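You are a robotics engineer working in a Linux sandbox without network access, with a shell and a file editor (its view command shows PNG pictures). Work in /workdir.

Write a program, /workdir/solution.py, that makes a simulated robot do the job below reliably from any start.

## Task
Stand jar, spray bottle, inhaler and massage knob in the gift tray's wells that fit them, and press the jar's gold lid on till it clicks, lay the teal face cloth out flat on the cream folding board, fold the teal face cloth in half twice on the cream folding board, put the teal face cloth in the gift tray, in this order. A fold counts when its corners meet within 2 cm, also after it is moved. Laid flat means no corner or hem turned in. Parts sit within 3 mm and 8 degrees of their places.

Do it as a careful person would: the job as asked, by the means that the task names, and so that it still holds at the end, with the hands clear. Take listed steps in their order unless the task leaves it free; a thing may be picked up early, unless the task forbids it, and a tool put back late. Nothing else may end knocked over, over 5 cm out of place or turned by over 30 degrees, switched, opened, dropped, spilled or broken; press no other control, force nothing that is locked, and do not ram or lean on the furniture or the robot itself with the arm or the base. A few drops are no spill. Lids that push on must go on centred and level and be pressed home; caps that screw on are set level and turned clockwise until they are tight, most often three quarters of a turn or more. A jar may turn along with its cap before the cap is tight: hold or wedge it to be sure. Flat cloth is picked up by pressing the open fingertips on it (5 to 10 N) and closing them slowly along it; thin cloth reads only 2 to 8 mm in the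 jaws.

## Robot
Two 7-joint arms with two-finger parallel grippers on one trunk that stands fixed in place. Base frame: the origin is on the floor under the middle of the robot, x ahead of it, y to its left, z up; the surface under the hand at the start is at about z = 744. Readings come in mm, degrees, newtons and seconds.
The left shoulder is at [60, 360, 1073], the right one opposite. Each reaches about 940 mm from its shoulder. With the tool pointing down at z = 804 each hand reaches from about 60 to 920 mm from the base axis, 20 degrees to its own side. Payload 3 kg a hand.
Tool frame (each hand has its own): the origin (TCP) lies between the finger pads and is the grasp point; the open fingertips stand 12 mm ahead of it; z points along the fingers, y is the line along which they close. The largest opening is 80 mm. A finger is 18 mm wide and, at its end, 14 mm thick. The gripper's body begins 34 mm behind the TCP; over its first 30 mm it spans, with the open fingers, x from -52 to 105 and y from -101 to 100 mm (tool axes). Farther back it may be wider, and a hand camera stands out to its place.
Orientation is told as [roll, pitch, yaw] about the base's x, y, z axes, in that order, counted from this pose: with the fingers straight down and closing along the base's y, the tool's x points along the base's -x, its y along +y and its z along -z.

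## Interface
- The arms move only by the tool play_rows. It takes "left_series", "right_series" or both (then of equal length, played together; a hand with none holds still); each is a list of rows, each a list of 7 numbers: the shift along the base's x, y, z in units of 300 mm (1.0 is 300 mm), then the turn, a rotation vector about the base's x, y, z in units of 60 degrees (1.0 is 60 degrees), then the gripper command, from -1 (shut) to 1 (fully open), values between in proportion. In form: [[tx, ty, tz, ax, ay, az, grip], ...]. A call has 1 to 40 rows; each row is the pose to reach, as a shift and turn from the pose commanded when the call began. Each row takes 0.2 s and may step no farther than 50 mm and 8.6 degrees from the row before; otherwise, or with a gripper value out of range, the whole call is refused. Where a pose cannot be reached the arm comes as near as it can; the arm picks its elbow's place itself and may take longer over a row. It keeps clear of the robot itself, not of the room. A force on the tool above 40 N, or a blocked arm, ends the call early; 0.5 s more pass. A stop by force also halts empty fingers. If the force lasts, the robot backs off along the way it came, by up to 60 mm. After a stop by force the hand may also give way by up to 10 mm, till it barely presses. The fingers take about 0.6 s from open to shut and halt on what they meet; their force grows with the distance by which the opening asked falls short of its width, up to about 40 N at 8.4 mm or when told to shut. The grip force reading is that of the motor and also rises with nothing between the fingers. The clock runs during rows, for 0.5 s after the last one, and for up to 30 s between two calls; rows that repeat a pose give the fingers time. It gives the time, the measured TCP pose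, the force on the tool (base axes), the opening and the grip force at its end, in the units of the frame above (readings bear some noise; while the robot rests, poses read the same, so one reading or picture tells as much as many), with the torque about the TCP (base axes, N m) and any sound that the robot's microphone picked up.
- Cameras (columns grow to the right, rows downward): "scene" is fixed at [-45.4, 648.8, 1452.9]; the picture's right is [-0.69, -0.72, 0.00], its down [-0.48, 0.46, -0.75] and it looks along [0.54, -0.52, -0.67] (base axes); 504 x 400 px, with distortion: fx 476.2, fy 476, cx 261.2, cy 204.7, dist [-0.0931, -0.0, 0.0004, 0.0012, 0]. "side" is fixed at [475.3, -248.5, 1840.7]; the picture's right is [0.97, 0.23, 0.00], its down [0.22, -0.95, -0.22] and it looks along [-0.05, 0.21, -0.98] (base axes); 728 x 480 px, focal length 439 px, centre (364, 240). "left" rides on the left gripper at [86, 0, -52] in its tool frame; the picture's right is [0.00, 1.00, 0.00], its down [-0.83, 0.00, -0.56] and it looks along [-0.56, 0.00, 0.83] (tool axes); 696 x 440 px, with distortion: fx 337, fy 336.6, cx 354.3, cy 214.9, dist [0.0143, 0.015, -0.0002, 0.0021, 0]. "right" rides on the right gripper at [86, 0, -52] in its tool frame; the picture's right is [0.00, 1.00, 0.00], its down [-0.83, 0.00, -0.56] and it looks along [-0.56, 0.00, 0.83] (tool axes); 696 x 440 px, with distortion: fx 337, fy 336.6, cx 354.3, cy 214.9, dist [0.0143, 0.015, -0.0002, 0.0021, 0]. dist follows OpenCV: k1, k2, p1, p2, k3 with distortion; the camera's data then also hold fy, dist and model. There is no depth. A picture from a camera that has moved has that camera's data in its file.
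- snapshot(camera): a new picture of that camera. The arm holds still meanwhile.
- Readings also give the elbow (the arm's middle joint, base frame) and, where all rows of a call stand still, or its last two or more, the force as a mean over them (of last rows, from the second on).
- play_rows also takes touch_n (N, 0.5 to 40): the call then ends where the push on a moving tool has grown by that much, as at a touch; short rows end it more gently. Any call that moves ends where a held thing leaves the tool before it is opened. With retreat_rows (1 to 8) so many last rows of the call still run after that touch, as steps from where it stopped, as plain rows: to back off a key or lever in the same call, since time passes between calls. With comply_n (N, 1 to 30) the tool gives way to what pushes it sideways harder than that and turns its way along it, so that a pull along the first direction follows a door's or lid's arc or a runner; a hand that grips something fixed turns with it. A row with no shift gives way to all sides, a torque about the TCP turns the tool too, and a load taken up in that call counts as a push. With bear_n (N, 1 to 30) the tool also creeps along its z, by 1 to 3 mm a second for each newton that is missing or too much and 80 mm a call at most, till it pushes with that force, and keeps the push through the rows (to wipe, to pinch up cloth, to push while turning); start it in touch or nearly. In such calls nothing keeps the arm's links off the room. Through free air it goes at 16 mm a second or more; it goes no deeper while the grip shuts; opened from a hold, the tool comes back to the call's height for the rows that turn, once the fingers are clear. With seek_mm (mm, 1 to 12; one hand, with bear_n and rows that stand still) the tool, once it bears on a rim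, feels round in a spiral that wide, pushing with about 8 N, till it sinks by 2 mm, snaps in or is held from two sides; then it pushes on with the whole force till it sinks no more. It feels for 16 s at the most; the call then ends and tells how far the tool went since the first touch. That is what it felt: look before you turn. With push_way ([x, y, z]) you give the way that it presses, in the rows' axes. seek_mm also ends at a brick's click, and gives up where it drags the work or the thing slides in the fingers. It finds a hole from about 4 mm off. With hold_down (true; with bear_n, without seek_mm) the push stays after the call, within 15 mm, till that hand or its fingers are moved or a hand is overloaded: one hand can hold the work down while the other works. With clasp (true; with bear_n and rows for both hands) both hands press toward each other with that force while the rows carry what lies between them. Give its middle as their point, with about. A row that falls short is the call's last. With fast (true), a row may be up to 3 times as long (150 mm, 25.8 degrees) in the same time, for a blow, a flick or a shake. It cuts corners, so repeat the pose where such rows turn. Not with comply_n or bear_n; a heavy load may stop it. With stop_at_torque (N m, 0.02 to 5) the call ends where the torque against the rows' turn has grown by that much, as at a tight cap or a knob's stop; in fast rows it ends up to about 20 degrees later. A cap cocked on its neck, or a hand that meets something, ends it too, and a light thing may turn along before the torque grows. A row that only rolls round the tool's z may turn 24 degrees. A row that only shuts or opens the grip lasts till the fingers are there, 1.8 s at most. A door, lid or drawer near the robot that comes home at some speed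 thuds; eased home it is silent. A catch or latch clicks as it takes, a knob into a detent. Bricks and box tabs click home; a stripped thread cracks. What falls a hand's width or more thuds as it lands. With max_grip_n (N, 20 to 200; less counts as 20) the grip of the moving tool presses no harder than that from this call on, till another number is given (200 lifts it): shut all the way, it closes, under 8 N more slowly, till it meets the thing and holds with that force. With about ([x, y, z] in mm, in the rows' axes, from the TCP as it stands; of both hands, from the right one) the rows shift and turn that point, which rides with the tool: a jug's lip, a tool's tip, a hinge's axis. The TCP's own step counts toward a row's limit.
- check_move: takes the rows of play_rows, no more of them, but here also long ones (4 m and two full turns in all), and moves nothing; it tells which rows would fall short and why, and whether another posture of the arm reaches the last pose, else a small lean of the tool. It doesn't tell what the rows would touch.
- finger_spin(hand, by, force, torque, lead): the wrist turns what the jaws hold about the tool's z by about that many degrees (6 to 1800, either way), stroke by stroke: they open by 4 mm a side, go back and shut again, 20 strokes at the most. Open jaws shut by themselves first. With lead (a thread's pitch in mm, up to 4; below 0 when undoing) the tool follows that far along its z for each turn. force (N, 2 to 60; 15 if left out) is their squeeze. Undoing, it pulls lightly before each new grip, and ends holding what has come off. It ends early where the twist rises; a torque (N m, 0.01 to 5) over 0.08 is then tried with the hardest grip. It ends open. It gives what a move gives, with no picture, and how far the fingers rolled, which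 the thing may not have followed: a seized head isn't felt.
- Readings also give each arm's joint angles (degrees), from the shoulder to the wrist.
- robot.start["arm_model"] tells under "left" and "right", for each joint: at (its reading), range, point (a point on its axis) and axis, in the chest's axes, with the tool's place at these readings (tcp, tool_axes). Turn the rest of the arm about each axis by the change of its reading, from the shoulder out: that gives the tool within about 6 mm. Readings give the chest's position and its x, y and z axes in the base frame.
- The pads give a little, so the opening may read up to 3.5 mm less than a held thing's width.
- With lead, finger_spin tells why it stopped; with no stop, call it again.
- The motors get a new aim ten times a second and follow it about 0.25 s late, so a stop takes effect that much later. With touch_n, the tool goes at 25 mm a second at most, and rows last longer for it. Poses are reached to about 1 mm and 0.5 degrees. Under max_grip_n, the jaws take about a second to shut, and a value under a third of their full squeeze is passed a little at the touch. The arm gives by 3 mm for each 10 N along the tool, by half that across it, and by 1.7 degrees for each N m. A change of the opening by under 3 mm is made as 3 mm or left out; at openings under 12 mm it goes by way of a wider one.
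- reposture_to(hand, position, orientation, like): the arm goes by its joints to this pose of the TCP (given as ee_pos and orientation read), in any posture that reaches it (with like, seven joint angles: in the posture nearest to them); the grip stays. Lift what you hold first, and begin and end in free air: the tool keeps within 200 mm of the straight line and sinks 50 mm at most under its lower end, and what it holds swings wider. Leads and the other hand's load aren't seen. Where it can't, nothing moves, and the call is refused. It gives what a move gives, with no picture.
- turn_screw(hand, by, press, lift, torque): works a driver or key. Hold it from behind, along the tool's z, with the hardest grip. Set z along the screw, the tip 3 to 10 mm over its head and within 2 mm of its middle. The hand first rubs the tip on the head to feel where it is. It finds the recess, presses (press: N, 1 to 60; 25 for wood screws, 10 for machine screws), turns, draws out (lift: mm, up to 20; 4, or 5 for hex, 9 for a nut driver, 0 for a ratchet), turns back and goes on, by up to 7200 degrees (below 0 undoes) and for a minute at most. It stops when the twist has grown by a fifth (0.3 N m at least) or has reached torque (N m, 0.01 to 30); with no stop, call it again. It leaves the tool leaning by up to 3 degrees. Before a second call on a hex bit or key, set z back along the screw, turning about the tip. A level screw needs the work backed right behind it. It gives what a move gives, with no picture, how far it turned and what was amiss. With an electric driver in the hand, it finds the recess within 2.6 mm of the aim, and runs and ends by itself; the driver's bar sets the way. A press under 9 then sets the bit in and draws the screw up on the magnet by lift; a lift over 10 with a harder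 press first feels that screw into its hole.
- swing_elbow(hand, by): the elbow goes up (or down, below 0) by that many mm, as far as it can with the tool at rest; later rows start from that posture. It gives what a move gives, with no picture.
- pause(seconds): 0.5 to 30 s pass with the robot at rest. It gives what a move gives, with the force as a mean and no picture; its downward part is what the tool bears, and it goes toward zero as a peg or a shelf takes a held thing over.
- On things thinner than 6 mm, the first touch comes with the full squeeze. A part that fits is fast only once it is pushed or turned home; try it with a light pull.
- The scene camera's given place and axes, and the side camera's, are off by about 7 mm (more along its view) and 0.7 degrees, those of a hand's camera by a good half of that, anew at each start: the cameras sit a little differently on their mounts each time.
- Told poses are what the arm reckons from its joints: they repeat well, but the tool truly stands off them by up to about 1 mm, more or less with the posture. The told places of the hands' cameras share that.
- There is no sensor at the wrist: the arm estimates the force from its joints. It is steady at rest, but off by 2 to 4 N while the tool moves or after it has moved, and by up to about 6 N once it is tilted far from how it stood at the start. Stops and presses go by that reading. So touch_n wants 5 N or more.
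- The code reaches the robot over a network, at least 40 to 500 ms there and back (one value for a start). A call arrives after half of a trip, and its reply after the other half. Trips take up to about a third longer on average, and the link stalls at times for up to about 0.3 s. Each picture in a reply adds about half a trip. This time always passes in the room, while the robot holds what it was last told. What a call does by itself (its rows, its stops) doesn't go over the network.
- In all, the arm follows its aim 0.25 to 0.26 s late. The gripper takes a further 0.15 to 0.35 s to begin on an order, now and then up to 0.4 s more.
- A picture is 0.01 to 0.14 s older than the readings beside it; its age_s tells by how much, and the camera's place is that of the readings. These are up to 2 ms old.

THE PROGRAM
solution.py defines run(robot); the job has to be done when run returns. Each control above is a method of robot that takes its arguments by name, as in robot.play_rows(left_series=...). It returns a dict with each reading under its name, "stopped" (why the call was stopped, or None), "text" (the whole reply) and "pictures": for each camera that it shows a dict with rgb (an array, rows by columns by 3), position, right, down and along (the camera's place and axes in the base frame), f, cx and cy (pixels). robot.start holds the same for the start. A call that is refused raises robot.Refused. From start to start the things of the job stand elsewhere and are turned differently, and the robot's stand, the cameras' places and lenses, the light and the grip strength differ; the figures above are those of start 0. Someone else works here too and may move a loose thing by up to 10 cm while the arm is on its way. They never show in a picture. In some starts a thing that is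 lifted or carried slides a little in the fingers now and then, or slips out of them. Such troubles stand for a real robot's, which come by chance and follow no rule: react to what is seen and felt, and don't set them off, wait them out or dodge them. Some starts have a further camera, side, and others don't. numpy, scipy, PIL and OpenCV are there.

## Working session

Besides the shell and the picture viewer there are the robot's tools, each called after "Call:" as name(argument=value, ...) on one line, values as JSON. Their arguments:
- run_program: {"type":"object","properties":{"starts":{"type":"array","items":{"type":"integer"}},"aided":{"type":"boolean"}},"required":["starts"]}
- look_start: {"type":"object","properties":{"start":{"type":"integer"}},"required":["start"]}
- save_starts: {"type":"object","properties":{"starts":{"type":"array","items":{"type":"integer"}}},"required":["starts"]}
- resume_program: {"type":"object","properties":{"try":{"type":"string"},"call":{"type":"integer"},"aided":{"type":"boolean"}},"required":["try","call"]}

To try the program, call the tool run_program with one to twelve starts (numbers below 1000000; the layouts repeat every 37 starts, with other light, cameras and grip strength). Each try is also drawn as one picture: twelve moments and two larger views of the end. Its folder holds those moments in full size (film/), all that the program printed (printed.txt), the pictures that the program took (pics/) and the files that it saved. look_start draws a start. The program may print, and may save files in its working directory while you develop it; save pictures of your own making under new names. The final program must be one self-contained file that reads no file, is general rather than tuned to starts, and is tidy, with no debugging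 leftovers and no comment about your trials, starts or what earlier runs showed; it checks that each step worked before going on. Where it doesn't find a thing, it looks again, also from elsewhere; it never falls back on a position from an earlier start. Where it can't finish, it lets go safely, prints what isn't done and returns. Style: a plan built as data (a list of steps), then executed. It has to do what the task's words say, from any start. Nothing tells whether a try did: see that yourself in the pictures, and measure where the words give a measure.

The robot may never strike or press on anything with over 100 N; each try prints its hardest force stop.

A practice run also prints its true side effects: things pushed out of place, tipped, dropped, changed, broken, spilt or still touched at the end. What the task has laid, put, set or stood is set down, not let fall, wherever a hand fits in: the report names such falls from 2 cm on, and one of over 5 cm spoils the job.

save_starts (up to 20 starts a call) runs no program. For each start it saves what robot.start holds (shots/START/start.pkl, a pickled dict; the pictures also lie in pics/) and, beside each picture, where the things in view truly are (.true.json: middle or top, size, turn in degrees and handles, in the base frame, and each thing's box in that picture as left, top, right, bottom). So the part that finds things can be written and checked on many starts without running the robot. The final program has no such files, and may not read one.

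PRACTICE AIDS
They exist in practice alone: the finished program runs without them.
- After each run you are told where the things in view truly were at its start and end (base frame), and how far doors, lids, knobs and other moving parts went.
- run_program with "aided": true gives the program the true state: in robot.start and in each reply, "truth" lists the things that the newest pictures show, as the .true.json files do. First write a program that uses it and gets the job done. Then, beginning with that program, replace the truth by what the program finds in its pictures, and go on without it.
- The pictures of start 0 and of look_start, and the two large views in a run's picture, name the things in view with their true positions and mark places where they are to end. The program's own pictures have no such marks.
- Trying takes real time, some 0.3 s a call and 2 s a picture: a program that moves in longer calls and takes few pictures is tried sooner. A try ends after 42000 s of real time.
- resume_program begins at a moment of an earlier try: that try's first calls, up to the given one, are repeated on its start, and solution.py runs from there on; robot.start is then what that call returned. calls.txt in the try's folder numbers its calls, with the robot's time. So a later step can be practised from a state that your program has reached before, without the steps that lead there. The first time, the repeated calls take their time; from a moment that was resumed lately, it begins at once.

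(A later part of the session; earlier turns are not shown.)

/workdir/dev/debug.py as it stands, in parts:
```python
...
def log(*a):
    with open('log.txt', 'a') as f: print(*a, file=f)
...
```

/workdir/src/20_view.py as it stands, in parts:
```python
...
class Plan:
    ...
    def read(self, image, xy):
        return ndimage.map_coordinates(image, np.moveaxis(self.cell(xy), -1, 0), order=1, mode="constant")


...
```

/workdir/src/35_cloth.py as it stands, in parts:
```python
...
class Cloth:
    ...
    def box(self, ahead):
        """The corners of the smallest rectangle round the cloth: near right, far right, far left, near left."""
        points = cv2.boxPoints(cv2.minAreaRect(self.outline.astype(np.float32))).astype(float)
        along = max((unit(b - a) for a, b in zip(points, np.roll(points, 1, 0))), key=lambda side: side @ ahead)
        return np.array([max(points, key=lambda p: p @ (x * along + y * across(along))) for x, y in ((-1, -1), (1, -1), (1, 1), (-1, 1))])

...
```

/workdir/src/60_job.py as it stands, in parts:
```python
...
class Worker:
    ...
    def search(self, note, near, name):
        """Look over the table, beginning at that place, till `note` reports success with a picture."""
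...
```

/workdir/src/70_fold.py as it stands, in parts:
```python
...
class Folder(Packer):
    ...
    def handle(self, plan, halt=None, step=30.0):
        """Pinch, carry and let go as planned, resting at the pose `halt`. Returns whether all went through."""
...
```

Call:
run_program(starts=[21,28,49,48,40,44,52,63,38,53,64,59], aided=true)

```text
start 21: the program ran to its end; ended at 654 s after 309 calls; force stops 1, the hardest at 40 N; side effects: none; picture: runs/041_start21/film.png
truly, at the start (base frame, mm): brown gift tray middle [566.0, -107.0, 755.0], turned -98.0 degrees; green balm jar middle [558.0, 520.0, 759.0], turned 70.0 degrees; sealed spray bottle middle [683.0, 507.0, 779.0], turned 165.0 degrees; white inhaler stick middle [541.0, 456.0, 773.0], turned -137.0 degrees; wooden massage knob middle [692.0, 438.0, 769.0], turned 110.0 degrees; gold lid middle [639.0, 656.0, 748.0], turned -175.0 degrees; teal face cloth middle [427.0, 588.0, 763.0], its own corners [[535.0, 597.0, 743.0], [437.0, 525.0, 743.0], [397.0, 480.0, 756.0], [488.0, 672.0, 743.0]], 27% lying open; cream folding board top [522.0, 225.0, 744.0], turned -90.0 degrees; gift tray top [534.0, -102.0, 744.0], turned -98.0 degrees
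truly, at the end (base frame, mm): brown gift tray middle [567.0, -105.0, 755.0], turned -98.0 degrees; green balm jar middle [674.0, -49.0, 763.0], turned 32.0 degrees; sealed spray bottle middle [666.0, -103.0, 783.0], turned -174.0 degrees; white inhaler stick middle [661.0, -147.0, 777.0], turned -110.0 degrees; wooden massage knob middle [654.0, -189.0, 773.0], turned 40.0 degrees; gold lid middle [674.0, -49.0, 783.0], turned 116.0 degrees; teal face cloth middle [535.0, -107.0, 757.0], its own corners [[620.0, -51.0, 747.0], [614.0, -53.0, 766.0], [611.0, -40.0, 763.0], [616.0, -47.0, 757.0]], 26% lying open; cream folding board top [522.0, 225.0, 744.0], turned -90.0 degrees; gift tray top [535.0, -101.0, 744.0], turned -98.0 degrees; yellow balm box middle [375.0, -471.0, 781.0], turned 0.0 degrees; red inhaler box middle [379.0, -539.0, 781.0], turned 0.0 degrees; purple roll-on box middle [379.0, -403.0, 781.0], turned 0.0 degrees; blue spray box middle [375.0, -335.0, 781.0], turned 0.0 degrees; small brown order carton left bottom flap middle [323.0, -690.0, 748.0], turned to 0.0 degrees (shut 90.0, open 0.0); carton leaflet middle [644.0, -485.0, 873.0], turned -90.0 degrees; small brown order carton left wall middle [410.0, -690.0, 748.0], turned to 2.0 degrees (shut 90.0, open 0.0)
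truly, parts that move: small brown order carton left wall turns from 90 (shut) to 0 (open) degrees: 2 at the start, 2 to 2 on the way, 2 at the end; small brown order carton left top flap turns from 90 (shut) to 0 (open) degrees: 0 at the start, 0 to 0 on the way, 0 at the end; small brown order carton left bottom flap turns from 90 (shut) to 0 (open) degrees: 0 at the start, 0 to 0 on the way, 0 at the end

start 28: the program ran to its end; ended at 1403 s after 570 calls; force stops 0; side effects: none; picture: runs/041_start28/film.png
truly, at the start (base frame, mm): brown gift tray middle [589.0, -294.0, 755.0], turned -85.0 degrees; green balm jar middle [757.0, 291.0, 759.0], turned -122.0 degrees; sealed spray bottle middle [829.0, 210.0, 779.0], turned 165.0 degrees; white inhaler stick middle [824.0, 282.0, 773.0], turned 121.0 degrees; wooden massage knob middle [603.0, 308.0, 769.0], turned -111.0 degrees; gold lid middle [680.0, 294.0, 748.0], turned -100.0 degrees; teal face cloth middle [460.0, 391.0, 758.0], its own corners [[562.0, 432.0, 743.0], [500.0, 326.0, 743.0], [450.0, 259.0, 745.0], [444.0, 460.0, 773.0]], 34% lying open; cream folding board top [622.0, 25.0, 744.0], turned -90.0 degrees; gift tray top [557.0, -297.0, 744.0], turned -85.0 degrees
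truly, at the end (base frame, mm): brown gift tray middle [593.0, -294.0, 755.0], turned -86.0 degrees; green balm jar middle [685.0, -218.0, 763.0], turned -163.0 degrees; sealed spray bottle middle [690.0, -270.0, 783.0], turned 94.0 degrees; white inhaler stick middle [692.0, -314.0, 777.0], turned 41.0 degrees; wooden massage knob middle [695.0, -358.0, 773.0], turned 139.0 degrees; gold lid middle [685.0, -218.0, 782.0], turned -140.0 degrees; teal face cloth middle [678.0, 112.0, 756.0], its own corners [[752.0, 187.0, 758.0], [741.0, 188.0, 754.0], [745.0, 181.0, 748.0], [755.0, 176.0, 763.0]], 27% lying open; cream folding board top [622.0, 25.0, 744.0], turned -90.0 degrees; gift tray top [560.0, -297.0, 744.0], turned -86.0 degrees; open bottle of rub middle [215.0, 636.0, 771.0], turned -43.0 degrees; blue spray box middle [475.0, -535.0, 781.0], turned 0.0 degrees; small blue tray middle [275.0, 665.0, 747.0], turned -90.0 degrees; purple roll-on box middle [479.0, -603.0, 781.0], turned 0.0 degrees; carton leaflet middle [744.0, -685.0, 873.0], turned -90.0 degrees
^^^^^^^^^^^^^^^^^^^^^^^^^^^^^^^^^^^^^^^^^^^^^^
  File "solution.py", line 2247, in call
    if r.get('clock', 0) > _last.get('limit', 1400): raise KeyboardInterrupt('time limit')
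                                                     ^^^^^^^^^^^^^^^^^^^^^^^^^^^^^^^^^^^^^
KeyboardInterrupt: time limit

start 49: the program ran to its end; ended at 1400 s after 532 calls; force stops 0; side effects: none; picture: runs/041_start49/film.png
truly, at the start (base frame, mm): brown gift tray middle [674.0, -153.0, 755.0], turned 98.0 degrees; green balm jar middle [810.0, 601.0, 759.0], turned 171.0 degrees; sealed spray bottle middle [746.0, 639.0, 779.0], turned 17.0 degrees; white inhaler stick middle [661.0, 605.0, 773.0], turned 46.0 degrees; wooden massage knob middle [764.0, 488.0, 769.0], turned 138.0 degrees; gold lid middle [759.0, 398.0, 748.0], turned -117.0 degrees; teal face cloth middle [554.0, 503.0, 766.0], its own corners [[649.0, 515.0, 753.0], [546.0, 440.0, 743.0], [502.0, 375.0, 757.0], [591.0, 614.0, 747.0]], 23% lying open; cream folding board top [672.0, 175.0, 744.0], turned -90.0 degrees; gift tray top [707.0, -148.0, 744.0], turned 98.0 degrees; open bottle of rub middle [265.0, 786.0, 771.0], turned -43.0 degrees; open bottle of rub middle [265.0, 844.0, 771.0], turned 98.0 degrees; open bottle of rub middle [325.0, 786.0, 771.0], turned 4.0 degrees; open bottle of rub middle [325.0, 844.0, 771.0], turned 145.0 degrees; open bottle of rub middle [385.0, 786.0, 771.0], turned 51.0 degrees; small blue tray middle [325.0, 815.0, 747.0], turned -90.0 degrees; open bottle of rub middle [385.0, 844.0, 771.0], turned -168.0 degrees
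truly, at the end (base frame, mm): brown gift tray middle [675.0, -152.0, 755.0], turned 98.0 degrees; green balm jar middle [588.0, -234.0, 763.0], turned 68.0 degrees; sealed spray bottle middle [581.0, -182.0, 783.0], turned -36.0 degrees; white inhaler stick middle [574.0, -138.0, 777.0], turned -34.0 degrees; wooden massage knob middle [568.0, -94.0, 773.0], turned 85.0 degrees; gold lid middle [588.0, -234.0, 782.0], turned 124.0 degrees; teal face cloth middle [723.0, 180.0, 750.0], its own corners [[783.0, 34.0, 765.0], [799.0, 328.0, 759.0], [802.0, 321.0, 751.0], [780.0, 24.0, 753.0]], 51% lying open; cream folding board top [672.0, 175.0, 744.0], turned -90.0 degrees; gift tray top [707.0, -147.0, 744.0], turned 98.0 degrees; yellow balm box middle [525.0, -521.0, 781.0], turned 0.0 degrees; purple roll-on box middle [529.0, -453.0, 781.0], turned 0.0 degrees; blue spray box middle [525.0, -385.0, 781.0], turned 0.0 degrees; red inhaler box middle [529.0, -589.0, 781.0], turned 0.0 degrees
^^^^^^^^^^^^^^^^^^^^^^^^^^^^^^^^^^^^^^^^^^^^^^
  File "solution.py", line 2247, in call
    if r.get('clock', 0) > _last.get('limit', 1400): raise KeyboardInterrupt('time limit')
                                                     ^^^^^^^^^^^^^^^^^^^^^^^^^^^^^^^^^^^^^
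KeyboardInterrupt: time limit

start 48: the program ran to its end; ended at 1404 s after 572 calls; force stops 1, the hardest at 42 N; side effects: none; picture: runs/041_start48/film.png
truly, at the start (base frame, mm): brown gift tray middle [695.0, -301.0, 755.0], turned 81.0 degrees; green balm jar middle [820.0, 344.0, 759.0], turned 132.0 degrees; sealed spray bottle middle [818.0, 413.0, 779.0], turned 176.0 degrees; white inhaler stick middle [879.0, 280.0, 773.0], turned 109.0 degrees; wooden massage knob middle [700.0, 302.0, 769.0], turned 8.0 degrees; gold lid middle [908.0, 390.0, 748.0], turned 160.0 degrees; teal face cloth middle [593.0, 395.0, 767.0], its own corners [[674.0, 445.0, 753.0], [611.0, 327.0, 743.0], [529.0, 328.0, 763.0], [632.0, 498.0, 743.0]], 22% lying open; cream folding board top [722.0, 25.0, 744.0], turned -90.0 degrees; gift tray top [727.0, -306.0, 744.0], turned 81.0 degrees; open bottle of rub middle [315.0, 694.0, 771.0], turned 98.0 degrees; open bottle of rub middle [315.0, 636.0, 771.0], turned -43.0 degrees; open bottle of rub middle [375.0, 694.0, 771.0], turned 145.0 degrees; open bottle of rub middle [375.0, 636.0, 771.0], turned 4.0 degrees; open bottle of rub middle [435.0, 694.0, 771.0], turned -168.0 degrees; small blue tray middle [375.0, 665.0, 747.0], turned -90.0 degrees; open bottle of rub middle [435.0, 636.0, 771.0], turned 51.0 degrees
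truly, at the end (base frame, mm): brown gift tray middle [695.0, -301.0, 755.0], turned 81.0 degrees; green balm jar middle [587.0, -354.0, 763.0], turned 104.0 degrees; sealed spray bottle middle [594.0, -302.0, 783.0], turned 124.0 degrees; white inhaler stick middle [601.0, -257.0, 777.0], turned 49.0 degrees; wooden massage knob middle [609.0, -214.0, 773.0], turned -52.0 degrees; gold lid middle [587.0, -354.0, 782.0], turned 160.0 degrees; teal face cloth middle [771.0, 45.0, 750.0], its own corners [[830.0, 200.0, 751.0], [846.0, -98.0, 754.0], [842.0, -108.0, 757.0], [837.0, 188.0, 764.0]], 52% lying open; cream folding board top [722.0, 25.0, 744.0], turned -90.0 degrees; gift tray top [727.0, -306.0, 744.0], turned 81.0 degrees; blue spray box middle [575.0, -535.0, 781.0], turned 0.0 degrees; purple roll-on box middle [579.0, -603.0, 781.0], turned 0.0 degrees; yellow balm box middle [575.0, -671.0, 781.0], turned 0.0 degrees
^^^^^^^^^^^^^^^^^^^^^^^^^^^^^^^^^^^^^^^^^^^^^^
  File "solution.py", line 2247, in call
    if r.get('clock', 0) > _last.get('limit', 1400): raise KeyboardInterrupt('time limit')
                                                     ^^^^^^^^^^^^^^^^^^^^^^^^^^^^^^^^^^^^^
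KeyboardInterrupt: time limit

start 40: the program ran to its end; ended at 1404 s after 543 calls; force stops 0; side effects: gift cloth is still touched; picture: runs/041_start40/film.png
truly, at the start (base frame, mm): brown gift tray middle [644.0, -245.0, 755.0], turned -75.0 degrees; green balm jar middle [847.0, 499.0, 759.0], turned -37.0 degrees; sealed spray bottle middle [818.0, 312.0, 779.0], turned 72.0 degrees; white inhaler stick middle [700.0, 519.0, 773.0], turned -82.0 degrees; wooden massage knob middle [721.0, 410.0, 769.0], turned -103.0 degrees; gold lid middle [821.0, 424.0, 748.0], turned -75.0 degrees; teal face cloth middle [533.0, 404.0, 767.0], its own corners [[615.0, 449.0, 745.0], [552.0, 344.0, 743.0], [474.0, 334.0, 774.0], [552.0, 525.0, 744.0]], 21% lying open; cream folding board top [672.0, 75.0, 744.0], turned -90.0 degrees; gift tray top [612.0, -253.0, 744.0], turned -75.0 degrees; open bottle of rub middle [385.0, 686.0, 771.0], turned 51.0 degrees; open bottle of rub middle [325.0, 686.0, 771.0], turned 4.0 degrees
truly, at the end (base frame, mm): brown gift tray middle [645.0, -244.0, 755.0], turned -75.0 degrees; green balm jar middle [721.0, -150.0, 763.0], turned -105.0 degrees; sealed spray bottle middle [736.0, -203.0, 783.0], turned 75.0 degrees; white inhaler stick middle [747.0, -246.0, 777.0], turned 149.0 degrees; wooden massage knob middle [758.0, -287.0, 773.0], turned 162.0 degrees; gold lid middle [721.0, -150.0, 782.0], turned -135.0 degrees; teal face cloth middle [735.0, 27.0, 759.0], its own corners [[804.0, -42.0, 753.0], [781.0, 6.0, 768.0], [796.0, -25.0, 794.0], [801.0, -49.0, 762.0]], 25% lying open; cream folding board top [672.0, 75.0, 744.0], turned -90.0 degrees; gift tray top [614.0, -252.0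, 744.0], turned -75.0 degrees; blue spray box middle [525.0, -485.0, 781.0], turned 0.0 degrees; purple roll-on box middle [529.0, -553.0, 781.0], turned 0.0 degrees; yellow balm box middle [525.0, -621.0, 781.0], turned 0.0 degrees; red inhaler box middle [529.0, -689.0, 781.0], turned 0.0 degrees
^^^^^^^^^^^^^^^^^^^^^^^^^^^^^^^^^^^^^^^^^^^^^^
  File "solution.py", line 2247, in call
    if r.get('clock', 0) > _last.get('limit', 1400): raise KeyboardInterrupt('time limit')
                                                     ^^^^^^^^^^^^^^^^^^^^^^^^^^^^^^^^^^^^^
KeyboardInterrupt: time limit

start 44: the program ran to its end; ended at 832 s after 339 calls; force stops 0; side effects: none; picture: runs/041_start44/film.png
truly, at the start (base frame, mm): brown gift tray middle [650.0, -208.0, 755.0], turned 77.0 degrees; green balm jar middle [658.0, 467.0, 759.0], turned 133.0 degrees; sealed spray bottle middle [760.0, 340.0, 779.0], turned 83.0 degrees; white inhaler stick middle [758.0, 474.0, 773.0], turned 17.0 degrees; wooden massage knob middle [668.0, 548.0, 769.0], turned 27.0 degrees; gold lid middle [659.0, 357.0, 748.0], turned 39.0 degrees; teal face cloth middle [501.0, 465.0, 766.0], its own corners [[579.0, 514.0, 743.0], [509.0, 414.0, 744.0], [477.0, 349.0, 760.0], [530.0, 561.0, 743.0]], 24% lying open; cream folding board top [622.0, 125.0, 744.0], turned -90.0 degrees; gift tray top [682.0, -215.0, 744.0], turned 77.0 degrees; open bottle of rub middle [275.0, 736.0, 771.0], turned 4.0 degrees; open bottle of rub middle [215.0, 736.0, 771.0], turned -43.0 degrees; open bottle of rub middle [275.0, 794.0, 771.0], turned 145.0 degrees; open bottle of rub middle [215.0, 794.0, 771.0], turned 98.0 degrees; open bottle of rub middle [335.0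, 736.0, 771.0], turned 51.0 degrees; open bottle of rub middle [335.0, 794.0, 771.0], turned -168.0 degrees; small blue tray middle [275.0, 765.0, 747.0], turned -90.0 degrees
truly, at the end (base frame, mm): brown gift tray middle [651.0, -208.0, 755.0], turned 77.0 degrees; green balm jar middle [540.0, -254.0, 763.0], turned 94.0 degrees; sealed spray bottle middle [552.0, -201.0, 783.0], turned 12.0 degrees; white inhaler stick middle [562.0, -158.0, 777.0], turned -72.0 degrees; wooden massage knob middle [571.0, -114.0, 773.0], turned -49.0 degrees; gold lid middle [540.0, -254.0, 782.0], turned 29.0 degrees; teal face cloth middle [692.0, -202.0, 758.0], its own corners [[788.0, -160.0, 748.0], [776.0, -149.0, 757.0], [780.0, -153.0, 762.0], [771.0, -156.0, 772.0]], 26% lying open; cream folding board top [622.0, 125.0, 744.0], turned -90.0 degrees; gift tray top [682.0, -216.0, 744.0], turned 77.0 degrees; purple roll-on box middle [479.0, -503.0, 781.0], turned 0.0 degrees; blue spray box middle [475.0, -435.0, 781.0], turned 0.0 degrees; yellow balm box middle [475.0, -571.0, 781.0], turned 0.0 degrees; open bottle of rub middle [335.0, 736.0, 771.0], turned 51.0 degrees; open bottle of rub middle [275.0, 736.0, 771.0], turned 4.0 degrees; red inhaler box middle [479.0, -639.0, 781.0], turned 0.0 degrees; open bottle of rub middle [215.0, 736.0, 771.0], turned -43.0 degrees

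start 52: the program ran to its end; ended at 1086 s after 481 calls; force stops 0; side effects: none; picture: runs/041_start52/film.png
truly, at the start (base frame, mm): brown gift tray middle [622.0, -225.0, 755.0], turned 80.0 degrees; green balm jar middle [671.0, 528.0, 759.0], turned 26.0 degrees; sealed spray bottle middle [759.0, 534.0, 779.0], turned 23.0 degrees; white inhaler stick middle [601.0, 449.0, 773.0], turned -36.0 degrees; wooden massage knob middle [772.0, 382.0, 769.0], turned 133.0 degrees; gold lid middle [681.0, 423.0, 748.0], turned 89.0 degrees; teal face cloth middle [450.0, 458.0, 760.0], its own corners [[555.0, 475.0, 748.0], [478.0, 393.0, 743.0], [422.0, 336.0, 746.0], [491.0, 527.0, 771.0]], 31% lying open; cream folding board top [572.0, 125.0, 744.0], turned -90.0 degrees; gift tray top [654.0, -230.0, 744.0], turned 80.0 degrees
truly, at the end (base frame, mm): brown gift tray middle [622.0, -224.0, 755.0], turned 80.0 degrees; green balm jar middle [514.0, -276.0, 763.0], turned -14.0 degrees; sealed spray bottle middle [523.0, -222.0, 783.0], turned -37.0 degrees; white inhaler stick middle [530.0, -178.0, 777.0], turned -117.0 degrees; wooden massage knob middle [538.0, -136.0, 773.0], turned 71.0 degrees; gold lid middle [514.0, -276.0, 782.0], turned 49.0 degrees; teal face cloth middle [649.0, -227.0, 757.0], its own corners [[738.0, -175.0, 753.0], [728.0, -165.0, 755.0], [728.0, -167.0, 761.0], [731.0, -172.0, 766.0]], 26% lying open; cream folding board top [572.0, 125.0, 744.0], turned -90.0 degrees; gift tray top [654.0, -229.0, 744.0], turned 80.0 degrees; purple roll-on box middle [429.0, -503.0, 781.0], turned 0.0 degrees; blue spray box middle [425.0, -435.0, 781.0], turned 0.0 degrees; yellow balm box middle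 [425.0, -571.0, 781.0], turned 0.0 degrees; red inhaler box middle [429.0, -639.0, 781.0], turned 0.0 degrees; open bottle of rub middle [285.0, 736.0, 771.0], turned 51.0 degrees; open bottle of rub middle [225.0, 736.0, 771.0], turned 4.0 degrees; open bottle of rub middle [285.0, 794.0, 771.0], turned -168.0 degrees

start 63: the program ran to its end; ended at 1337 s after 519 calls; force stops 0; side effects: none; picture: runs/041_start63/film.png
truly, at the start (base frame, mm): brown gift tray middle [666.0, -44.0, 755.0], turned -89.0 degrees; green balm jar middle [558.0, 494.0, 759.0], turned -125.0 degrees; sealed spray bottle middle [643.0, 501.0, 779.0], turned -17.0 degrees; white inhaler stick middle [807.0, 584.0, 773.0], turned 27.0 degrees; wooden massage knob middle [741.0, 671.0, 769.0], turned -114.0 degrees; gold lid middle [772.0, 527.0, 748.0], turned -174.0 degrees; teal face cloth middle [568.0, 651.0, 764.0], its own corners [[659.0, 671.0, 746.0], [552.0, 589.0, 743.0], [548.0, 520.0, 743.0], [621.0, 747.0, 743.0]], 24% lying open; cream folding board top [672.0, 275.0, 744.0], turned -90.0 degrees; gift tray top [634.0, -44.0, 744.0], turned -89.0 degrees
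truly, at the end (base frame, mm): brown gift tray middle [667.0, -44.0, 755.0], turned -89.0 degrees; green balm jar middle [762.0, 28.0, 763.0], turned 176.0 degrees; sealed spray bottle middle [764.0, -25.0, 783.0], turned -76.0 degrees; white inhaler stick middle [764.0, -69.0, 777.0], turned -3.0 degrees; wooden massage knob middle [766.0, -113.0, 773.0], turned 156.0 degrees; gold lid middle [762.0, 28.0, 782.0], turned 96.0 degrees; teal face cloth middle [632.0, -42.0, 757.0], its own corners [[704.0, -116.0, 761.0], [702.0, -109.0, 767.0], [702.0, -114.0, 749.0], [706.0, -113.0, 755.0]], 25% lying open; cream folding board top [672.0, 275.0, 744.0], turned -90.0 degrees; gift tray top [634.0, -44.0, 744.0], turned -89.0 degrees; red inhaler box middle [529.0, -489.0, 781.0], turned 0.0 degrees; yellow balm box middle [525.0, -421.0, 781.0], turned 0.0 degrees; purple roll-on box middle [529.0, -353.0, 781.0], turned 0.0 degrees; small brown order carton left bottom flap middle [473.0, -640.0, 748.0], turned to 0.0 degrees (shut 90.0, open 0.0); blue spray box middle [525.0, -285.0, 781.0], turned 0.0 degrees; small brown order carton front bottom flap middle [469.0, -665.0, 742.0], turned to 0.0 degrees (shut 90.0, open 0.0)
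truly, parts that move: small brown order carton left bottom flap turns from 90 (shut) to 0 (open) degrees: 0 at the start, 0 to 0 on the way, 0 at the end; small brown order carton left wall turns from 90 (shut) to 0 (open) degrees: 2 at the start, 2 to 2 on the way, 2 at the end; small brown order carton front bottom flap turns from 90 (shut) to 0 (open) degrees: 0 at the start, 0 to 0 on the way, 0 at the end

start 38: the program ran to its end; ended at 1403 s after 515 calls; force stops 0; side effects: gift cloth is still touched; picture: runs/041_start38/film.png
truly, at the start (base frame, mm): brown gift tray middle [689.0, -291.0, 755.0], turned -91.0 degrees; green balm jar middle [891.0, 276.0, 759.0], turned -138.0 degrees; sealed spray bottle middle [798.0, 362.0, 779.0], turned -75.0 degrees; white inhaler stick middle [810.0, 261.0, 773.0], turned 42.0 degrees; wooden massage knob middle [923.0, 364.0, 769.0], turned 65.0 degrees; gold lid middle [751.0, 250.0, 748.0], turned -129.0 degrees; teal face cloth middle [579.0, 388.0, 765.0], its own corners [[666.0, 423.0, 743.0], [584.0, 329.0, 743.0], [652.0, 299.0, 743.0], [576.0, 499.0, 746.0]], 25% lying open; cream folding board top [722.0, 25.0, 744.0], turned -90.0 degrees; gift tray top [656.0, -290.0, 744.0], turned -91.0 degrees; open bottle of rub middle [435.0, 636.0, 771.0], turned 51.0 degrees
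truly, at the end (base frame, mm): brown gift tray middle [690.0, -290.0, 755.0], turned -91.0 degrees; green balm jar middle [789.0, -221.0, 763.0], turned -177.0 degrees; sealed spray bottle middle [789.0, -274.0, 783.0], turned -89.0 degrees; white inhaler stick middle [788.0, -320.0, 777.0], turned 42.0 degrees; wooden massage knob middle [786.0, -363.0, 773.0], turned 5.0 degrees; gold lid middle [789.0, -221.0, 782.0], turned -88.0 degrees; teal face cloth middle [548.0, -107.0, 1013.0], its own corners [[630.0, -146.0, 1081.0], [564.0, -121.0, 850.0], [552.0, -153.0, 857.0], [613.0, -153.0, 1072.0]], 12% lying open; cream folding board top [722.0, 25.0, 744.0], turned -90.0 degrees; gift tray top [658.0, -289.0, 744.0], turned -91.0 degrees; blue spray box middle [575.0, -535.0, 781.0], turned 0.0 degrees; purple roll-on box middle [579.0, -603.0, 781.0], turned 0.0 degrees; yellow balm box middle [575.0, -671.0, 781.0], turned 0.0 degrees
^^^^^^^^^^^^^^^^^^^^^^^^^^^^^^^^^^^^^^^^^^^^^^
  File "solution.py", line 2247, in call
    if r.get('clock', 0) > _last.get('limit', 1400): raise KeyboardInterrupt('time limit')
                                                     ^^^^^^^^^^^^^^^^^^^^^^^^^^^^^^^^^^^^^
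KeyboardInterrupt: time limit

start 53: the program ran to its end; ended at 1362 s after 542 calls; force stops 6, the hardest at 49 N; side effects: none; picture: runs/041_start53/film.png
truly, at the start (base frame, mm): brown gift tray middle [573.0, 6.0, 755.0], turned -93.0 degrees; green balm jar middle [636.0, 685.0, 759.0], turned 16.0 degrees; sealed spray bottle middle [638.0, 775.0, 779.0], turned -116.0 degrees; white inhaler stick middle [587.0, 623.0, 773.0], turned -24.0 degrees; wooden massage knob middle [483.0, 560.0, 769.0], turned 67.0 degrees; gold lid middle [655.0, 594.0, 748.0], turned 138.0 degrees; teal face cloth middle [374.0, 666.0, 764.0], its own corners [[455.0, 710.0, 743.0], [388.0, 606.0, 743.0], [336.0, 548.0, 754.0], [437.0, 765.0, 743.0]], 24% lying open; cream folding board top [522.0, 325.0, 744.0], turned -90.0 degrees; gift tray top [541.0, 8.0, 744.0], turned -93.0 degrees; blue spray box middle [375.0, -235.0, 781.0], turned 0.0 degrees; purple roll-on box middle [379.0, -303.0, 781.0], turned 0.0 degrees
truly, at the end (base frame, mm): brown gift tray middle [573.0, 6.0, 755.0], turned -93.0 degrees; green balm jar middle [675.0, 70.0, 763.0], turned -32.0 degrees; sealed spray bottle middle [671.0, 16.0, 783.0], turned -117.0 degrees; white inhaler stick middle [668.0, -27.0, 777.0], turned 15.0 degrees; wooden massage knob middle [666.0, -71.0, 773.0], turned -3.0 degrees; gold lid middle [675.0, 70.0, 782.0], turned 78.0 degrees; teal face cloth middle [537.0, 9.0, 758.0], its own corners [[614.0, 87.0, 749.0], [606.0, 71.0, 768.0], [604.0, 80.0, 764.0], [608.0, 73.0, 757.0]], 25% lying open; cream folding board top [522.0, 325.0, 744.0], turned -90.0 degrees; gift tray top [540.0, 8.0, 744.0], turned -93.0 degrees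; red inhaler box middle [379.0, -439.0, 781.0], turned 0.0 degrees; yellow balm box middle [375.0, -371.0, 781.0], turned 0.0 degrees; purple roll-on box middle [379.0, -303.0, 781.0], turned 0.0 degrees; small brown order carton left bottom flap middle [323.0, -590.0, 748.0], turned to 0.0 degrees (shut 90.0, open 0.0); small brown order carton left wall middle [410.0, -590.0, 748.0], turned to 2.0 degrees (shut 90.0, open 0.0); small brown order carton front bottom flap middle [319.0, -615.0, 742.0], turned to 0.0 degrees (shut 90.0, open 0.0); small brown order carton middle [410.0, -615.0, 742.0], turned -90.0 degrees
truly, parts that move: small brown order carton left top flap turns from 90 (shut) to 0 (open) degrees: 0 at the start, 0 to 0 on the way, 0 at the end; small brown order carton left bottom flap turns from 90 (shut) to 0 (open) degrees: 0 at the start, 0 to 0 on the way, 0 at the end; small brown order carton left wall turns from 90 (shut) to 0 (open) degrees: 2 at the start, 2 to 2 on the way, 2 at the end; small brown order carton front bottom flap turns from 90 (shut) to 0 (open) degrees: 0 at the start, 0 to 0 on the way, 0 at the end

start 64: the program ran to its end; ended at 996 s after 411 calls; force stops 2, the hardest at 40 N; side effects: none; picture: runs/041_start64/film.png
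truly, at the start (base frame, mm): brown gift tray middle [594.0, -11.0, 755.0], turned -83.0 degrees; green balm jar middle [604.0, 687.0, 759.0], turned -154.0 degrees; sealed spray bottle middle [717.0, 694.0, 779.0], turned 151.0 degrees; white inhaler stick middle [514.0, 553.0, 773.0], turned 110.0 degrees; wooden massage knob middle [662.0, 762.0, 769.0], turned 77.0 degrees; gold lid middle [708.0, 621.0, 748.0], turned 155.0 degrees; teal face cloth middle [444.0, 647.0, 763.0], its own corners [[536.0, 664.0, 743.0], [420.0, 588.0, 743.0], [415.0, 521.0, 743.0], [512.0, 718.0, 743.0]], 27% lying open; cream folding board top [572.0, 325.0, 744.0], turned -90.0 degrees; gift tray top [562.0, -15.0, 744.0], turned -83.0 degrees; open bottle of rub middle [165.0, 936.0, 771.0], turned -43.0 degrees; open bottle of rub middle [225.0, 936.0, 771.0], turned 4.0 degrees; open bottle of rub middle [285.0, 936.0, 771.0], turned 51.0 degrees; small blue tray middle [225.0, 965.0, 747.0], turned -90.0 degrees; open bottle of rub middle [165.0, 994.0, 771.0], turned 98.0 degrees; open bottle of rub middle [225.0, 994.0, 771.0], turned 145.0 degrees; open bottle of rub middle [285.0, 994.0, 771.0], turned -168.0 degrees
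truly, at the end (base frame, mm): brown gift tray middle [596.0, -11.0, 755.0], turned -83.0 degrees; green balm jar middle [685.0, 70.0, 763.0], turned 177.0 degrees; sealed spray bottle middle [692.0, 17.0, 783.0], turned 80.0 degrees; white inhaler stick middle [696.0, -26.0, 777.0], turned 50.0 degrees; wooden massage knob middle [702.0, -71.0, 773.0], turned -4.0 degrees; gold lid middle [685.0, 70.0, 782.0], turned 95.0 degrees; teal face cloth middle [564.0, -22.0, 757.0], its own corners [[629.0, 59.0, 757.0], [614.0, 67.0, 761.0], [618.0, 53.0, 769.0], [628.0, 56.0, 747.0]], 26% lying open; cream folding board top [572.0, 325.0, 744.0], turned -90.0 degrees; gift tray top [563.0, -15.0, 744.0], turned -83.0 degrees; red inhaler box middle [429.0, -439.0, 781.0], turned 0.0 degrees; yellow balm box middle [425.0, -371.0, 781.0], turned 0.0 degrees; small brown order carton left bottom flap middle [373.0, -590.0, 748.0], turned to 0.0 degrees (shut 90.0, open 0.0); purple roll-on box middle [429.0, -303.0, 781.0], turned 0.0 degrees; small brown order carton front bottom flap middle [369.0, -615.0, 742.0], turned to 0.0 degrees (shut 90.0, open 0.0); small brown order carton left wall middle [460.0, -590.0, 748.0], turned to 2.0 degrees (shut 90.0, open 0.0); small brown order carton middle [460.0, -615.0, 742.0], turned -90.0 degrees
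truly, parts that move: small brown order carton left bottom flap turns from 90 (shut) to 0 (open) degrees: 0 at the start, 0 to 0 on the way, 0 at the end; small brown order carton left wall turns from 90 (shut) to 0 (open) degrees: 2 at the start, 2 to 2 on the way, 2 at the end; small brown order carton left top flap turns from 90 (shut) to 0 (open) degrees: 0 at the start, 0 to 0 on the way, 0 at the end; small brown order carton front bottom flap turns from 90 (shut) to 0 (open) degrees: 0 at the start, 0 to 0 on the way, 0 at the end

start 59: the program ran to its end; ended at 637 s after 321 calls; force stops 0; side effects: none; picture: runs/041_start59/film.png
truly, at the start (base frame, mm): brown gift tray middle [712.0, -238.0, 755.0], turned -87.0 degrees; green balm jar middle [859.0, 283.0, 759.0], turned 44.0 degrees; sealed spray bottle middle [784.0, 277.0, 779.0], turned -133.0 degrees; white inhaler stick middle [780.0, 424.0, 773.0], turned 170.0 degrees; wooden massage knob middle [838.0, 494.0, 769.0], turned -148.0 degrees; gold lid middle [816.0, 359.0, 748.0], turned -159.0 degrees; teal face cloth middle [543.0, 451.0, 762.0], its own corners [[644.0, 469.0, 743.0], [559.0, 391.0, 743.0], [548.0, 336.0, 753.0], [572.0, 593.0, 750.0]], 26% lying open; cream folding board top [672.0, 75.0, 744.0], turned -90.0 degrees; gift tray top [680.0, -239.0, 744.0], turned -87.0 degrees; open bottle of rub middle [385.0, 686.0, 771.0], turned 51.0 degrees; open bottle of rub middle [325.0, 686.0, 771.0], turned 4.0 degrees
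truly, at the end (base frame, mm): brown gift tray middle [712.0, -236.0, 755.0], turned -87.0 degrees; green balm jar middle [806.0, -161.0, 763.0], turned -6.0 degrees; sealed spray bottle middle [809.0, -213.0, 783.0], turned 137.0 degrees; white inhaler stick middle [811.0, -259.0, 777.0], turned 141.0 degrees; wooden massage knob middle [813.0, -302.0, 773.0], turned 102.0 degrees; gold lid middle [806.0, -161.0, 782.0], turned 91.0 degrees; teal face cloth middle [671.0, -241.0, 757.0], its own corners [[740.0, -175.0, 764.0], [723.0, -158.0, 747.0], [741.0, -165.0, 754.0], [736.0, -162.0, 760.0]], 25% lying open; cream folding board top [672.0, 75.0, 744.0], turned -90.0 degrees; gift tray top [680.0, -237.0, 744.0], turned -87.0 degrees; blue spray box middle [525.0, -485.0, 781.0], turned 0.0 degrees; purple roll-on box middle [529.0, -553.0, 781.0], turned 0.0 degrees; small blue tray middle [325.0, 715.0, 747.0], turned -90.0 degrees; yellow balm box middle [525.0, -621.0, 781.0], turned 0.0 degrees; red inhaler box middle [529.0, -689.0, 781.0], turned 0.0 degrees
```

```bash
cd /workdir; cat tools/cl.py; python tools/cl.py runs/041_start* 2>&1 | cut -c1-900
```

```text
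"""cl.py runs...: cloth event summary"""
import sys,re,ast,numpy as np,itertools
def corners(l):
    m=re.search(r'\((\[\[.*\]\]), ([\d.]+), ([\d.]+)\)',l)
    return (np.array(ast.literal_eval(m.group(1))),float(m.group(2))) if m else None
def spread(c,two):
    d=lambda i,j:np.linalg.norm(c[i,:2]-c[j,:2])
    if two: return min(((d(0,1),d(2,3)),(d(0,3),d(1,2))),key=max)
    return (max(d(i,j) for i,j in itertools.combinations(range(4),2)),)
for r in sys.argv[1:]:
    out=[];c=None;t=0;ms=[];nh=0;step=None;box=None;miss=0;call=0
    for l in open(f'/workdir/runs/{r}/log.txt'):
        m=re.match(r'#(\d+) \[([\d.]+)',l)
        if m: t=float(m.group(2)); call=int(m.group(1))
        if ' look ' in l and l[0]=='#': c=corners(l) or c
        if l.startswith('close look'): ms.append(l.split()[-1].split('.')[0])
        if l.startswith('box'): box=[round(float(x)) for x in l.split()[-3:-1]]
        if l.startswith('inside'): ms.append('in' if 'True' in l else 'OUT')
        if l.startswith('< handle'): nh+=1; miss+='False' in l
        m=re.match(r'> (lay_flat|fold_once|fold_again|stow)\b',l)
        if m:
            if step: out.append(f'{step}!{nh}')
            step=m.group(1); nh=0; ms=[]; box=None; miss=0
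        m=re.match(r'< (lay_flat|fold_once|fold_again|stow) (\w+)',l)
        if m:
            ok='+' if m.group(2)=='True' else '-'
            if step=='lay_flat': out.append(f'\n  flat{nh}({miss}m)@{t:.0f}#{call}')
            else: out.append(f"{dict(fold_once='F1',fold_again='F2',stow='ST')[step]}{ok}{'m'*miss} T{'/'.join(str(round(x)) for x in spread(c[0],step=='fold_once'))} M{'/'.join(ms)} {box}")
            step=None
        if l.startswith('EXC') or l.startswith('REFUSED'): out.append(l[:60].strip())
    print(r,' '.join(out).replace(', ',','))
Traceback (most recent call last):
  File "/workdir/tools/cl.py", line 12, in <module>
    for l in open(f'/workdir/runs/{r}/log.txt'):
             ~~~~^^^^^^^^^^^^^^^^^^^^^^^^^^^^^^
FileNotFoundError: [Errno 2] No such file or directory: '/workdir/runs/runs/041_start21/log.txt'
```

```bash
cd /workdir/runs; python ../tools/cl.py 041_start* 2>&1 | cut -c1-400; for r in 041_start*; do echo -n "$r rigid done at: "; grep -B3 -m1 '^> lay_flat' $r/log.txt >/dev/null; awk '/^#[0-9]+ \[/{t=$2} /^> lay_flat/{print t; exit}' $r/log.txt; done
```

```text
041_start21 
  flat2(0m)@305#172 F1- T162/58 M [205,311] 
  flat3(0m)@500#247 F1+ T4/8 M12/5 [150,307] F2+ T8 M7 [154,156] ST+ T14 Min/13 [153,158]
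041_start28 
  flat3(0m)@450#224 F1+ T10/13 M17/4 [153,309] F2+ T19 M15 [165,155] ST- T30 Min/18 [178,155] 
  flat8(0m)@1000#424 F1+ T11/9 M9/5 [150,307] F2- T21 M57 [167,155] 
  flat4(0m)@1293#530 F1+ T10/9 M10/5 [150,308] F2+ T18 M14 [164,155]
041_start38 
  flat7(3m)@783#313 F1+ T5/11 M16/5 [149,306] F2- T107 M47 [174,158] 
  flat4(0m)@1131#424 F1+ T12/5 M14/5 [150,306] F2- T18 M16 [167,159] REFUSED reposture_to it found no way there; nothing moved REFUSED reposture_to it found no way there; nothing moved
041_start40 
  flat3(0m)@447#209 F1+ T9/9 M5/14 [152,307] F2+ T11 M6 [162,156] ST- T20 Min/19 [159,150] 
  flat5(0m)@854#351 F1+ T12/8 M5/10 [150,307] F2+ T7 M3 [164,151] ST- T29 Min/26 [158,154] 
  flat6(0m)@1308#511 F1+ T9/14 M6/18 [152,307]
041_start44 
  flat3(0m)@352#165 F1- T13/15 M19 [153,309] 
  flat5(1m)@675#278 F1+ T15/12 M18/8 [152,310] F2+ T11 M12 [156,153] ST+ T17 Min/6 [158,155]
041_start48 
  flat3(0m)@365#192 F1+ T10/4 M5/15 [154,305] F2+ T11 M8 [165,158] ST- T42 Min/41 [164,158] 
  flat7(0m)@882#380 F1+ T11/6 M6/14 [153,307] F2+ T14 M10 [167,160] ST- T37 MOUT [169,158] 
  flat7(0m)@1364#558
041_start49 
  flat3(0m)@416#188 F1- T10/15 M22 [152,310] 
  flat3(0m)@625#262 F1- T6/16 M24 [151,308] REFUSED reposture_to it found no way there; nothing moved 
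  flat7(2m)@1018#398 F1- T16/7 M23 [153,307] 
  flat5(0m)@1347#511
041_start52 
  flat6(0m)@564#288 F1- T5/13 M19 [153,305] 
  flat6(0m)@925#417 F1+ T11/12 M15/9 [152,309] F2+ T10 M14 [156,153] ST+ T14 Min/14 [163,155]
041_start53 
  flat5(1m)@458#197 F1+ T4/10 M16/5 [152,304] F2+ T13 M10 [154,159] ST- T24 Min/22 [152,156] REFUSED reposture_to it found no way there; nothing moved 
  flat9(2m)@1039#409 F1-m T295/291 M [299,301] 
  flat0(0m)@1100#437 F1-m T295/290 M [300,302] 
  flat1(0m)@1213#482 F1+ T8/13 M15/5 [150,309] F2+ T11 M4 [153,156] ST+ T18 Min/15 [152,154]
041_start59 
  flat4(0m)@482#260 F1+ T10/8 M15/5 [151,309] F2+ T14 M8 [157,156] ST+ T24 Min/12 [170,153]
041_start63 
  flat4(1m)@410#188 F1- T18/7 M24 [154,310] 
  flat8(2m)@854#346 F1- T12/28 M32 [159,311] 
  flat5(0m)@1171#457 F1+ T10/2 M4/17 [155,309] F2+ T8 M10 [158,156] ST+ T7 Min/10 [158,152]
041_start64 
  flat5(2m)@389#185 F1+ T10/2 M12/5 [151,303] F2+ T11 M14 [155,155] ST- T19 Min/24 [157,154] 
  flat6(0m)@812#338 F1+ T7/10 M17/5 [151,307] F2+m T18 M13 [156,159] ST+ T18 Min/16 [159,160]
041_start21 rigid done at: [213.4
041_start28 rigid done at: [300.3
041_start38 rigid done at: [436.4
041_start40 rigid done at: [293.8
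041_start44 rigid done at: [197.0
041_start48 rigid done at: [216.5
041_start49 rigid done at: [243.9
041_start52 rigid done at: [270.6
041_start53 rigid done at: [197.4
041_start59 rigid done at: [285.8
041_start63 rigid done at: [217.6
041_start64 rigid done at: [179.2
```

```bash
cd /workdir; cat > tools/stw.py <<'E'
"""stw.py runs...: per-layer corner offsets before and after the stow; u = away from the spine, v = toward the free long edges"""
import sys,re,ast,numpy as np,math
np.set_printoptions(precision=0,suppress=True)
def corners(l):
    m=re.search(r'\((\[\[.*\]\]), ([\d.]+), ([\d.]+)\)',l)
    return np.array(ast.literal_eval(m.group(1))) if m else None
def rot(a): a=math.radians(a); return np.array([[math.cos(a),-math.sin(a)],[math.sin(a),math.cos(a)]])
for r in sys.argv[1:]:
    L=open(f'/workdir/runs/{r}/log.txt').read().split('\n'); c=None; on=False; box=None
    for l in L:
        if ' look ' in l and l[0]=='#' and corners(l) is not None: c=corners(l)
        if l.startswith('box'): box=np.array([x.split() for x in re.findall(r'\[(.*?)\]',l)],float)
        if l.startswith('> stow'): on=True; c0=c; b0=box; poses=[]; H=None
        if not on: continue
        if l.startswith('> handle'): H=l.split()[2:4]; poses=[]; inh=True; c0=c
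        m=re.match(r'#(\d+) \[.*?\] \d+ (.*?)([LR]) \[(.*?)\] \[(.*?)\] w([\d.]+)',l)
        if m and H and inh: poses.append((int(m.group(1)),m.group(2),np.array(m.group(4).split(','),float),np.array(m.group(5).split(','),float),float(m.group(6))))
        if l.startswith('< handle'): inh=False
        if l.startswith('< stow'):
            on=False
            if not H: continue
            k=max(i for i,p in enumerate(poses) if 'bear_n' in p[1]); a,z=poses[k],poses[-3]
            inward=float(re.search(r'\](-?\d+)',' '.join(re.findall(r'> handle.*',"\n".join(L))[0:1])).group(1)) if 0 else None
            mid=b0.mean(0); k0=np.argmin(np.linalg.norm(b0-c0[:,:2].mean(0),axis=1))
            v=b0[1]-b0[0]; v/=np.linalg.norm(v); u=b0[k0]-b0[3-k0]; u/=np.linalg.norm(u)
            order=np.argsort(c0[:,2]); R=rot(z[3][2]-a[3][2])
            k1=np.argmin(np.linalg.norm(box-c[:,:2].mean(0),axis=1)); e=[box[k1]-box[(k1+1)%4],box[k1]-box[(k1-1)%4]]; e=[x/np.linalg.norm(x) for x in e]
            u1,v1=sorted(e,key=lambda x:-x@(R@u))
            f=lambda c,u,v:(((c[order,:2]-c[order[0],:2])@u)[1:],((c[order,:2]-c[order[0],:2])@v)[1:])
            A,B=f(c0,u,v),f(c,u1,v1)
            print(r[4:],f'#{a[0]}',H[0][:9],'rpy',a[3],'turn',round(z[3][2]-a[3][2]),'askew',round(math.degrees(math.asin(np.cross([*(R@u),0],[*u1,0])[2]))),f'w{a[4]:.0f}/{z[4]:.0f}','ord',order,'u',A[0],B[0],'v',A[1],B[1],'z',c[order,2]-744)
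E
cd runs; python ../tools/stw.py 041_start* 2>&1 | cut -c1-260
```

```text
start21 #291 H(96,l[58 rpy [12. -0.  0.] turn -9 askew 1 w13/12 ord [0 3 2 1] u [ 3.  7. -1.] [ 3. 10. -3.] v [-1. -4. -4.] [ -4. -10.  -6.] z [ 3. 13. 19. 22.]
start28 #270 H(97,r[68 rpy [12. -0.  2.] turn 2 askew -6 w15/13 ord [3 0 1 2] u [ 8.  5. -5.] [  0.  -4. -18.] v [-5.  7.  9.] [ 3. 15. 24.] z [ 3.  9.  8. 21.]
start40 #253 H(305,r[7 rpy [-13. -22.   5.] turn 10 askew 5 w13/12 ord [2 1 0 3] u [ 7. 10.  3.] [-14. -10. -20.] v [-5. -4. -6.] [-3. -5. -4.] z [ 4. 12. 21. 27.]
start40 #398 H(304,r[7 rpy [-13. -22.   5.] turn 10 askew 5 w14/13 ord [1 2 3 0] u [ 6.  4. -1.] [  0.  -8. -20.] v [-2. -1. -4.] [ 8. 15. 21.] z [ 4. 11. 18. 24.]
start44 #322 H(161,r[6 rpy [ 13. -12.  -2.] turn -11 askew -8 w13/12 ord [0 1 2 3] u [ 7.  4. -2.] [ 7.  4. -2.] v [ -8.  -3. -10.] [-15. -10. -17.] z [ 4. 13. 18. 28.]
start48 #239 H(236,r[7 rpy [-13. -12.   8.] turn 163 askew 2 w13/12 ord [2 1 0 3] u [ 4. 10. -1.] [-18. -16. -29.] v [-0.  5.  2.] [17. 23. 31.] z [ 3.  9. 18. 23.]
start48 #425 H(233,r[7 rpy [-12. -12.   4.] turn 167 askew -5 w11/10 ord [2 1 0 3] u [ 6. 11.  6.] [-13. -17. -31.] v [-1.  9.  8.] [-6.  8. 21.] z [ 4. 12. 21. 22.]
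start52 #464 H(117,r[6 rpy [12. -0. -2.] turn -8 askew -2 w13/12 ord [0 1 2 3] u [ 6.  2. -1.] [8. 6. 1.] v [-8. -3. -8.] [-12. -11.  -7.] z [ 9. 11. 17. 22.]
start53 #239 H(87,l[59 rpy [12. -0.  4.] turn -8 askew -3 w13/11 ord [3 0 1 2] u [ 4.  9. -2.] [-12.  -9. -24.] v [ 0. -4. -9.] [-5. -6. -1.] z [ 4.  9. 16. 25.]
start53 #523 H(87,l[57 rpy [12.  0.  0.] turn -4 askew 4 w12/11 ord [0 3 2 1] u [ 7. 10.  5.] [-14.  -7. -16.] v [ -3.  -5. -10.] [ -6. -10.  -8.] z [ 5. 13. 20. 24.]
start59 #304 H(141,r[7 rpy [ 12. -12.  -2.] turn 5 askew 1 w15/14 ord [1 2 3 0] u [ 8. 13.  5.] [ -9.  -5. -19.] v [  0.  -6. -13.] [17. 12. 15.] z [ 3. 10. 16. 20.]
start63 #501 H(237,l[7 rpy [-13.  -0.   2.] turn -1 askew -3 w14/13 ord [2 3 0 1] u [ 2.  6. -1.] [-1.  2. -5.] v [ 4.  1. -3.] [ 4.  2. -0.] z [ 5. 11. 17. 23.]
start64 #228 H(88,l[62 rpy [12. -0. -3.] turn 10 askew -4 w12/12 ord [3 2 1 0] u [ 1.  4. -7.] [ -7.  -1. -16.] v [ 3. -4. -2.] [10. -2. 10.] z [ 6. 11. 18. 24.]
start64 #393 H(89,l[62 rpy [12. -0. -2.] turn 8 askew 2 w12/11 ord [3 0 1 2] u [ 5. 12. -4.] [ 3. 13. -2.] v [ -1. -11. -17.] [  1. -12. -10.] z [ 3. 13. 17. 25.]
```

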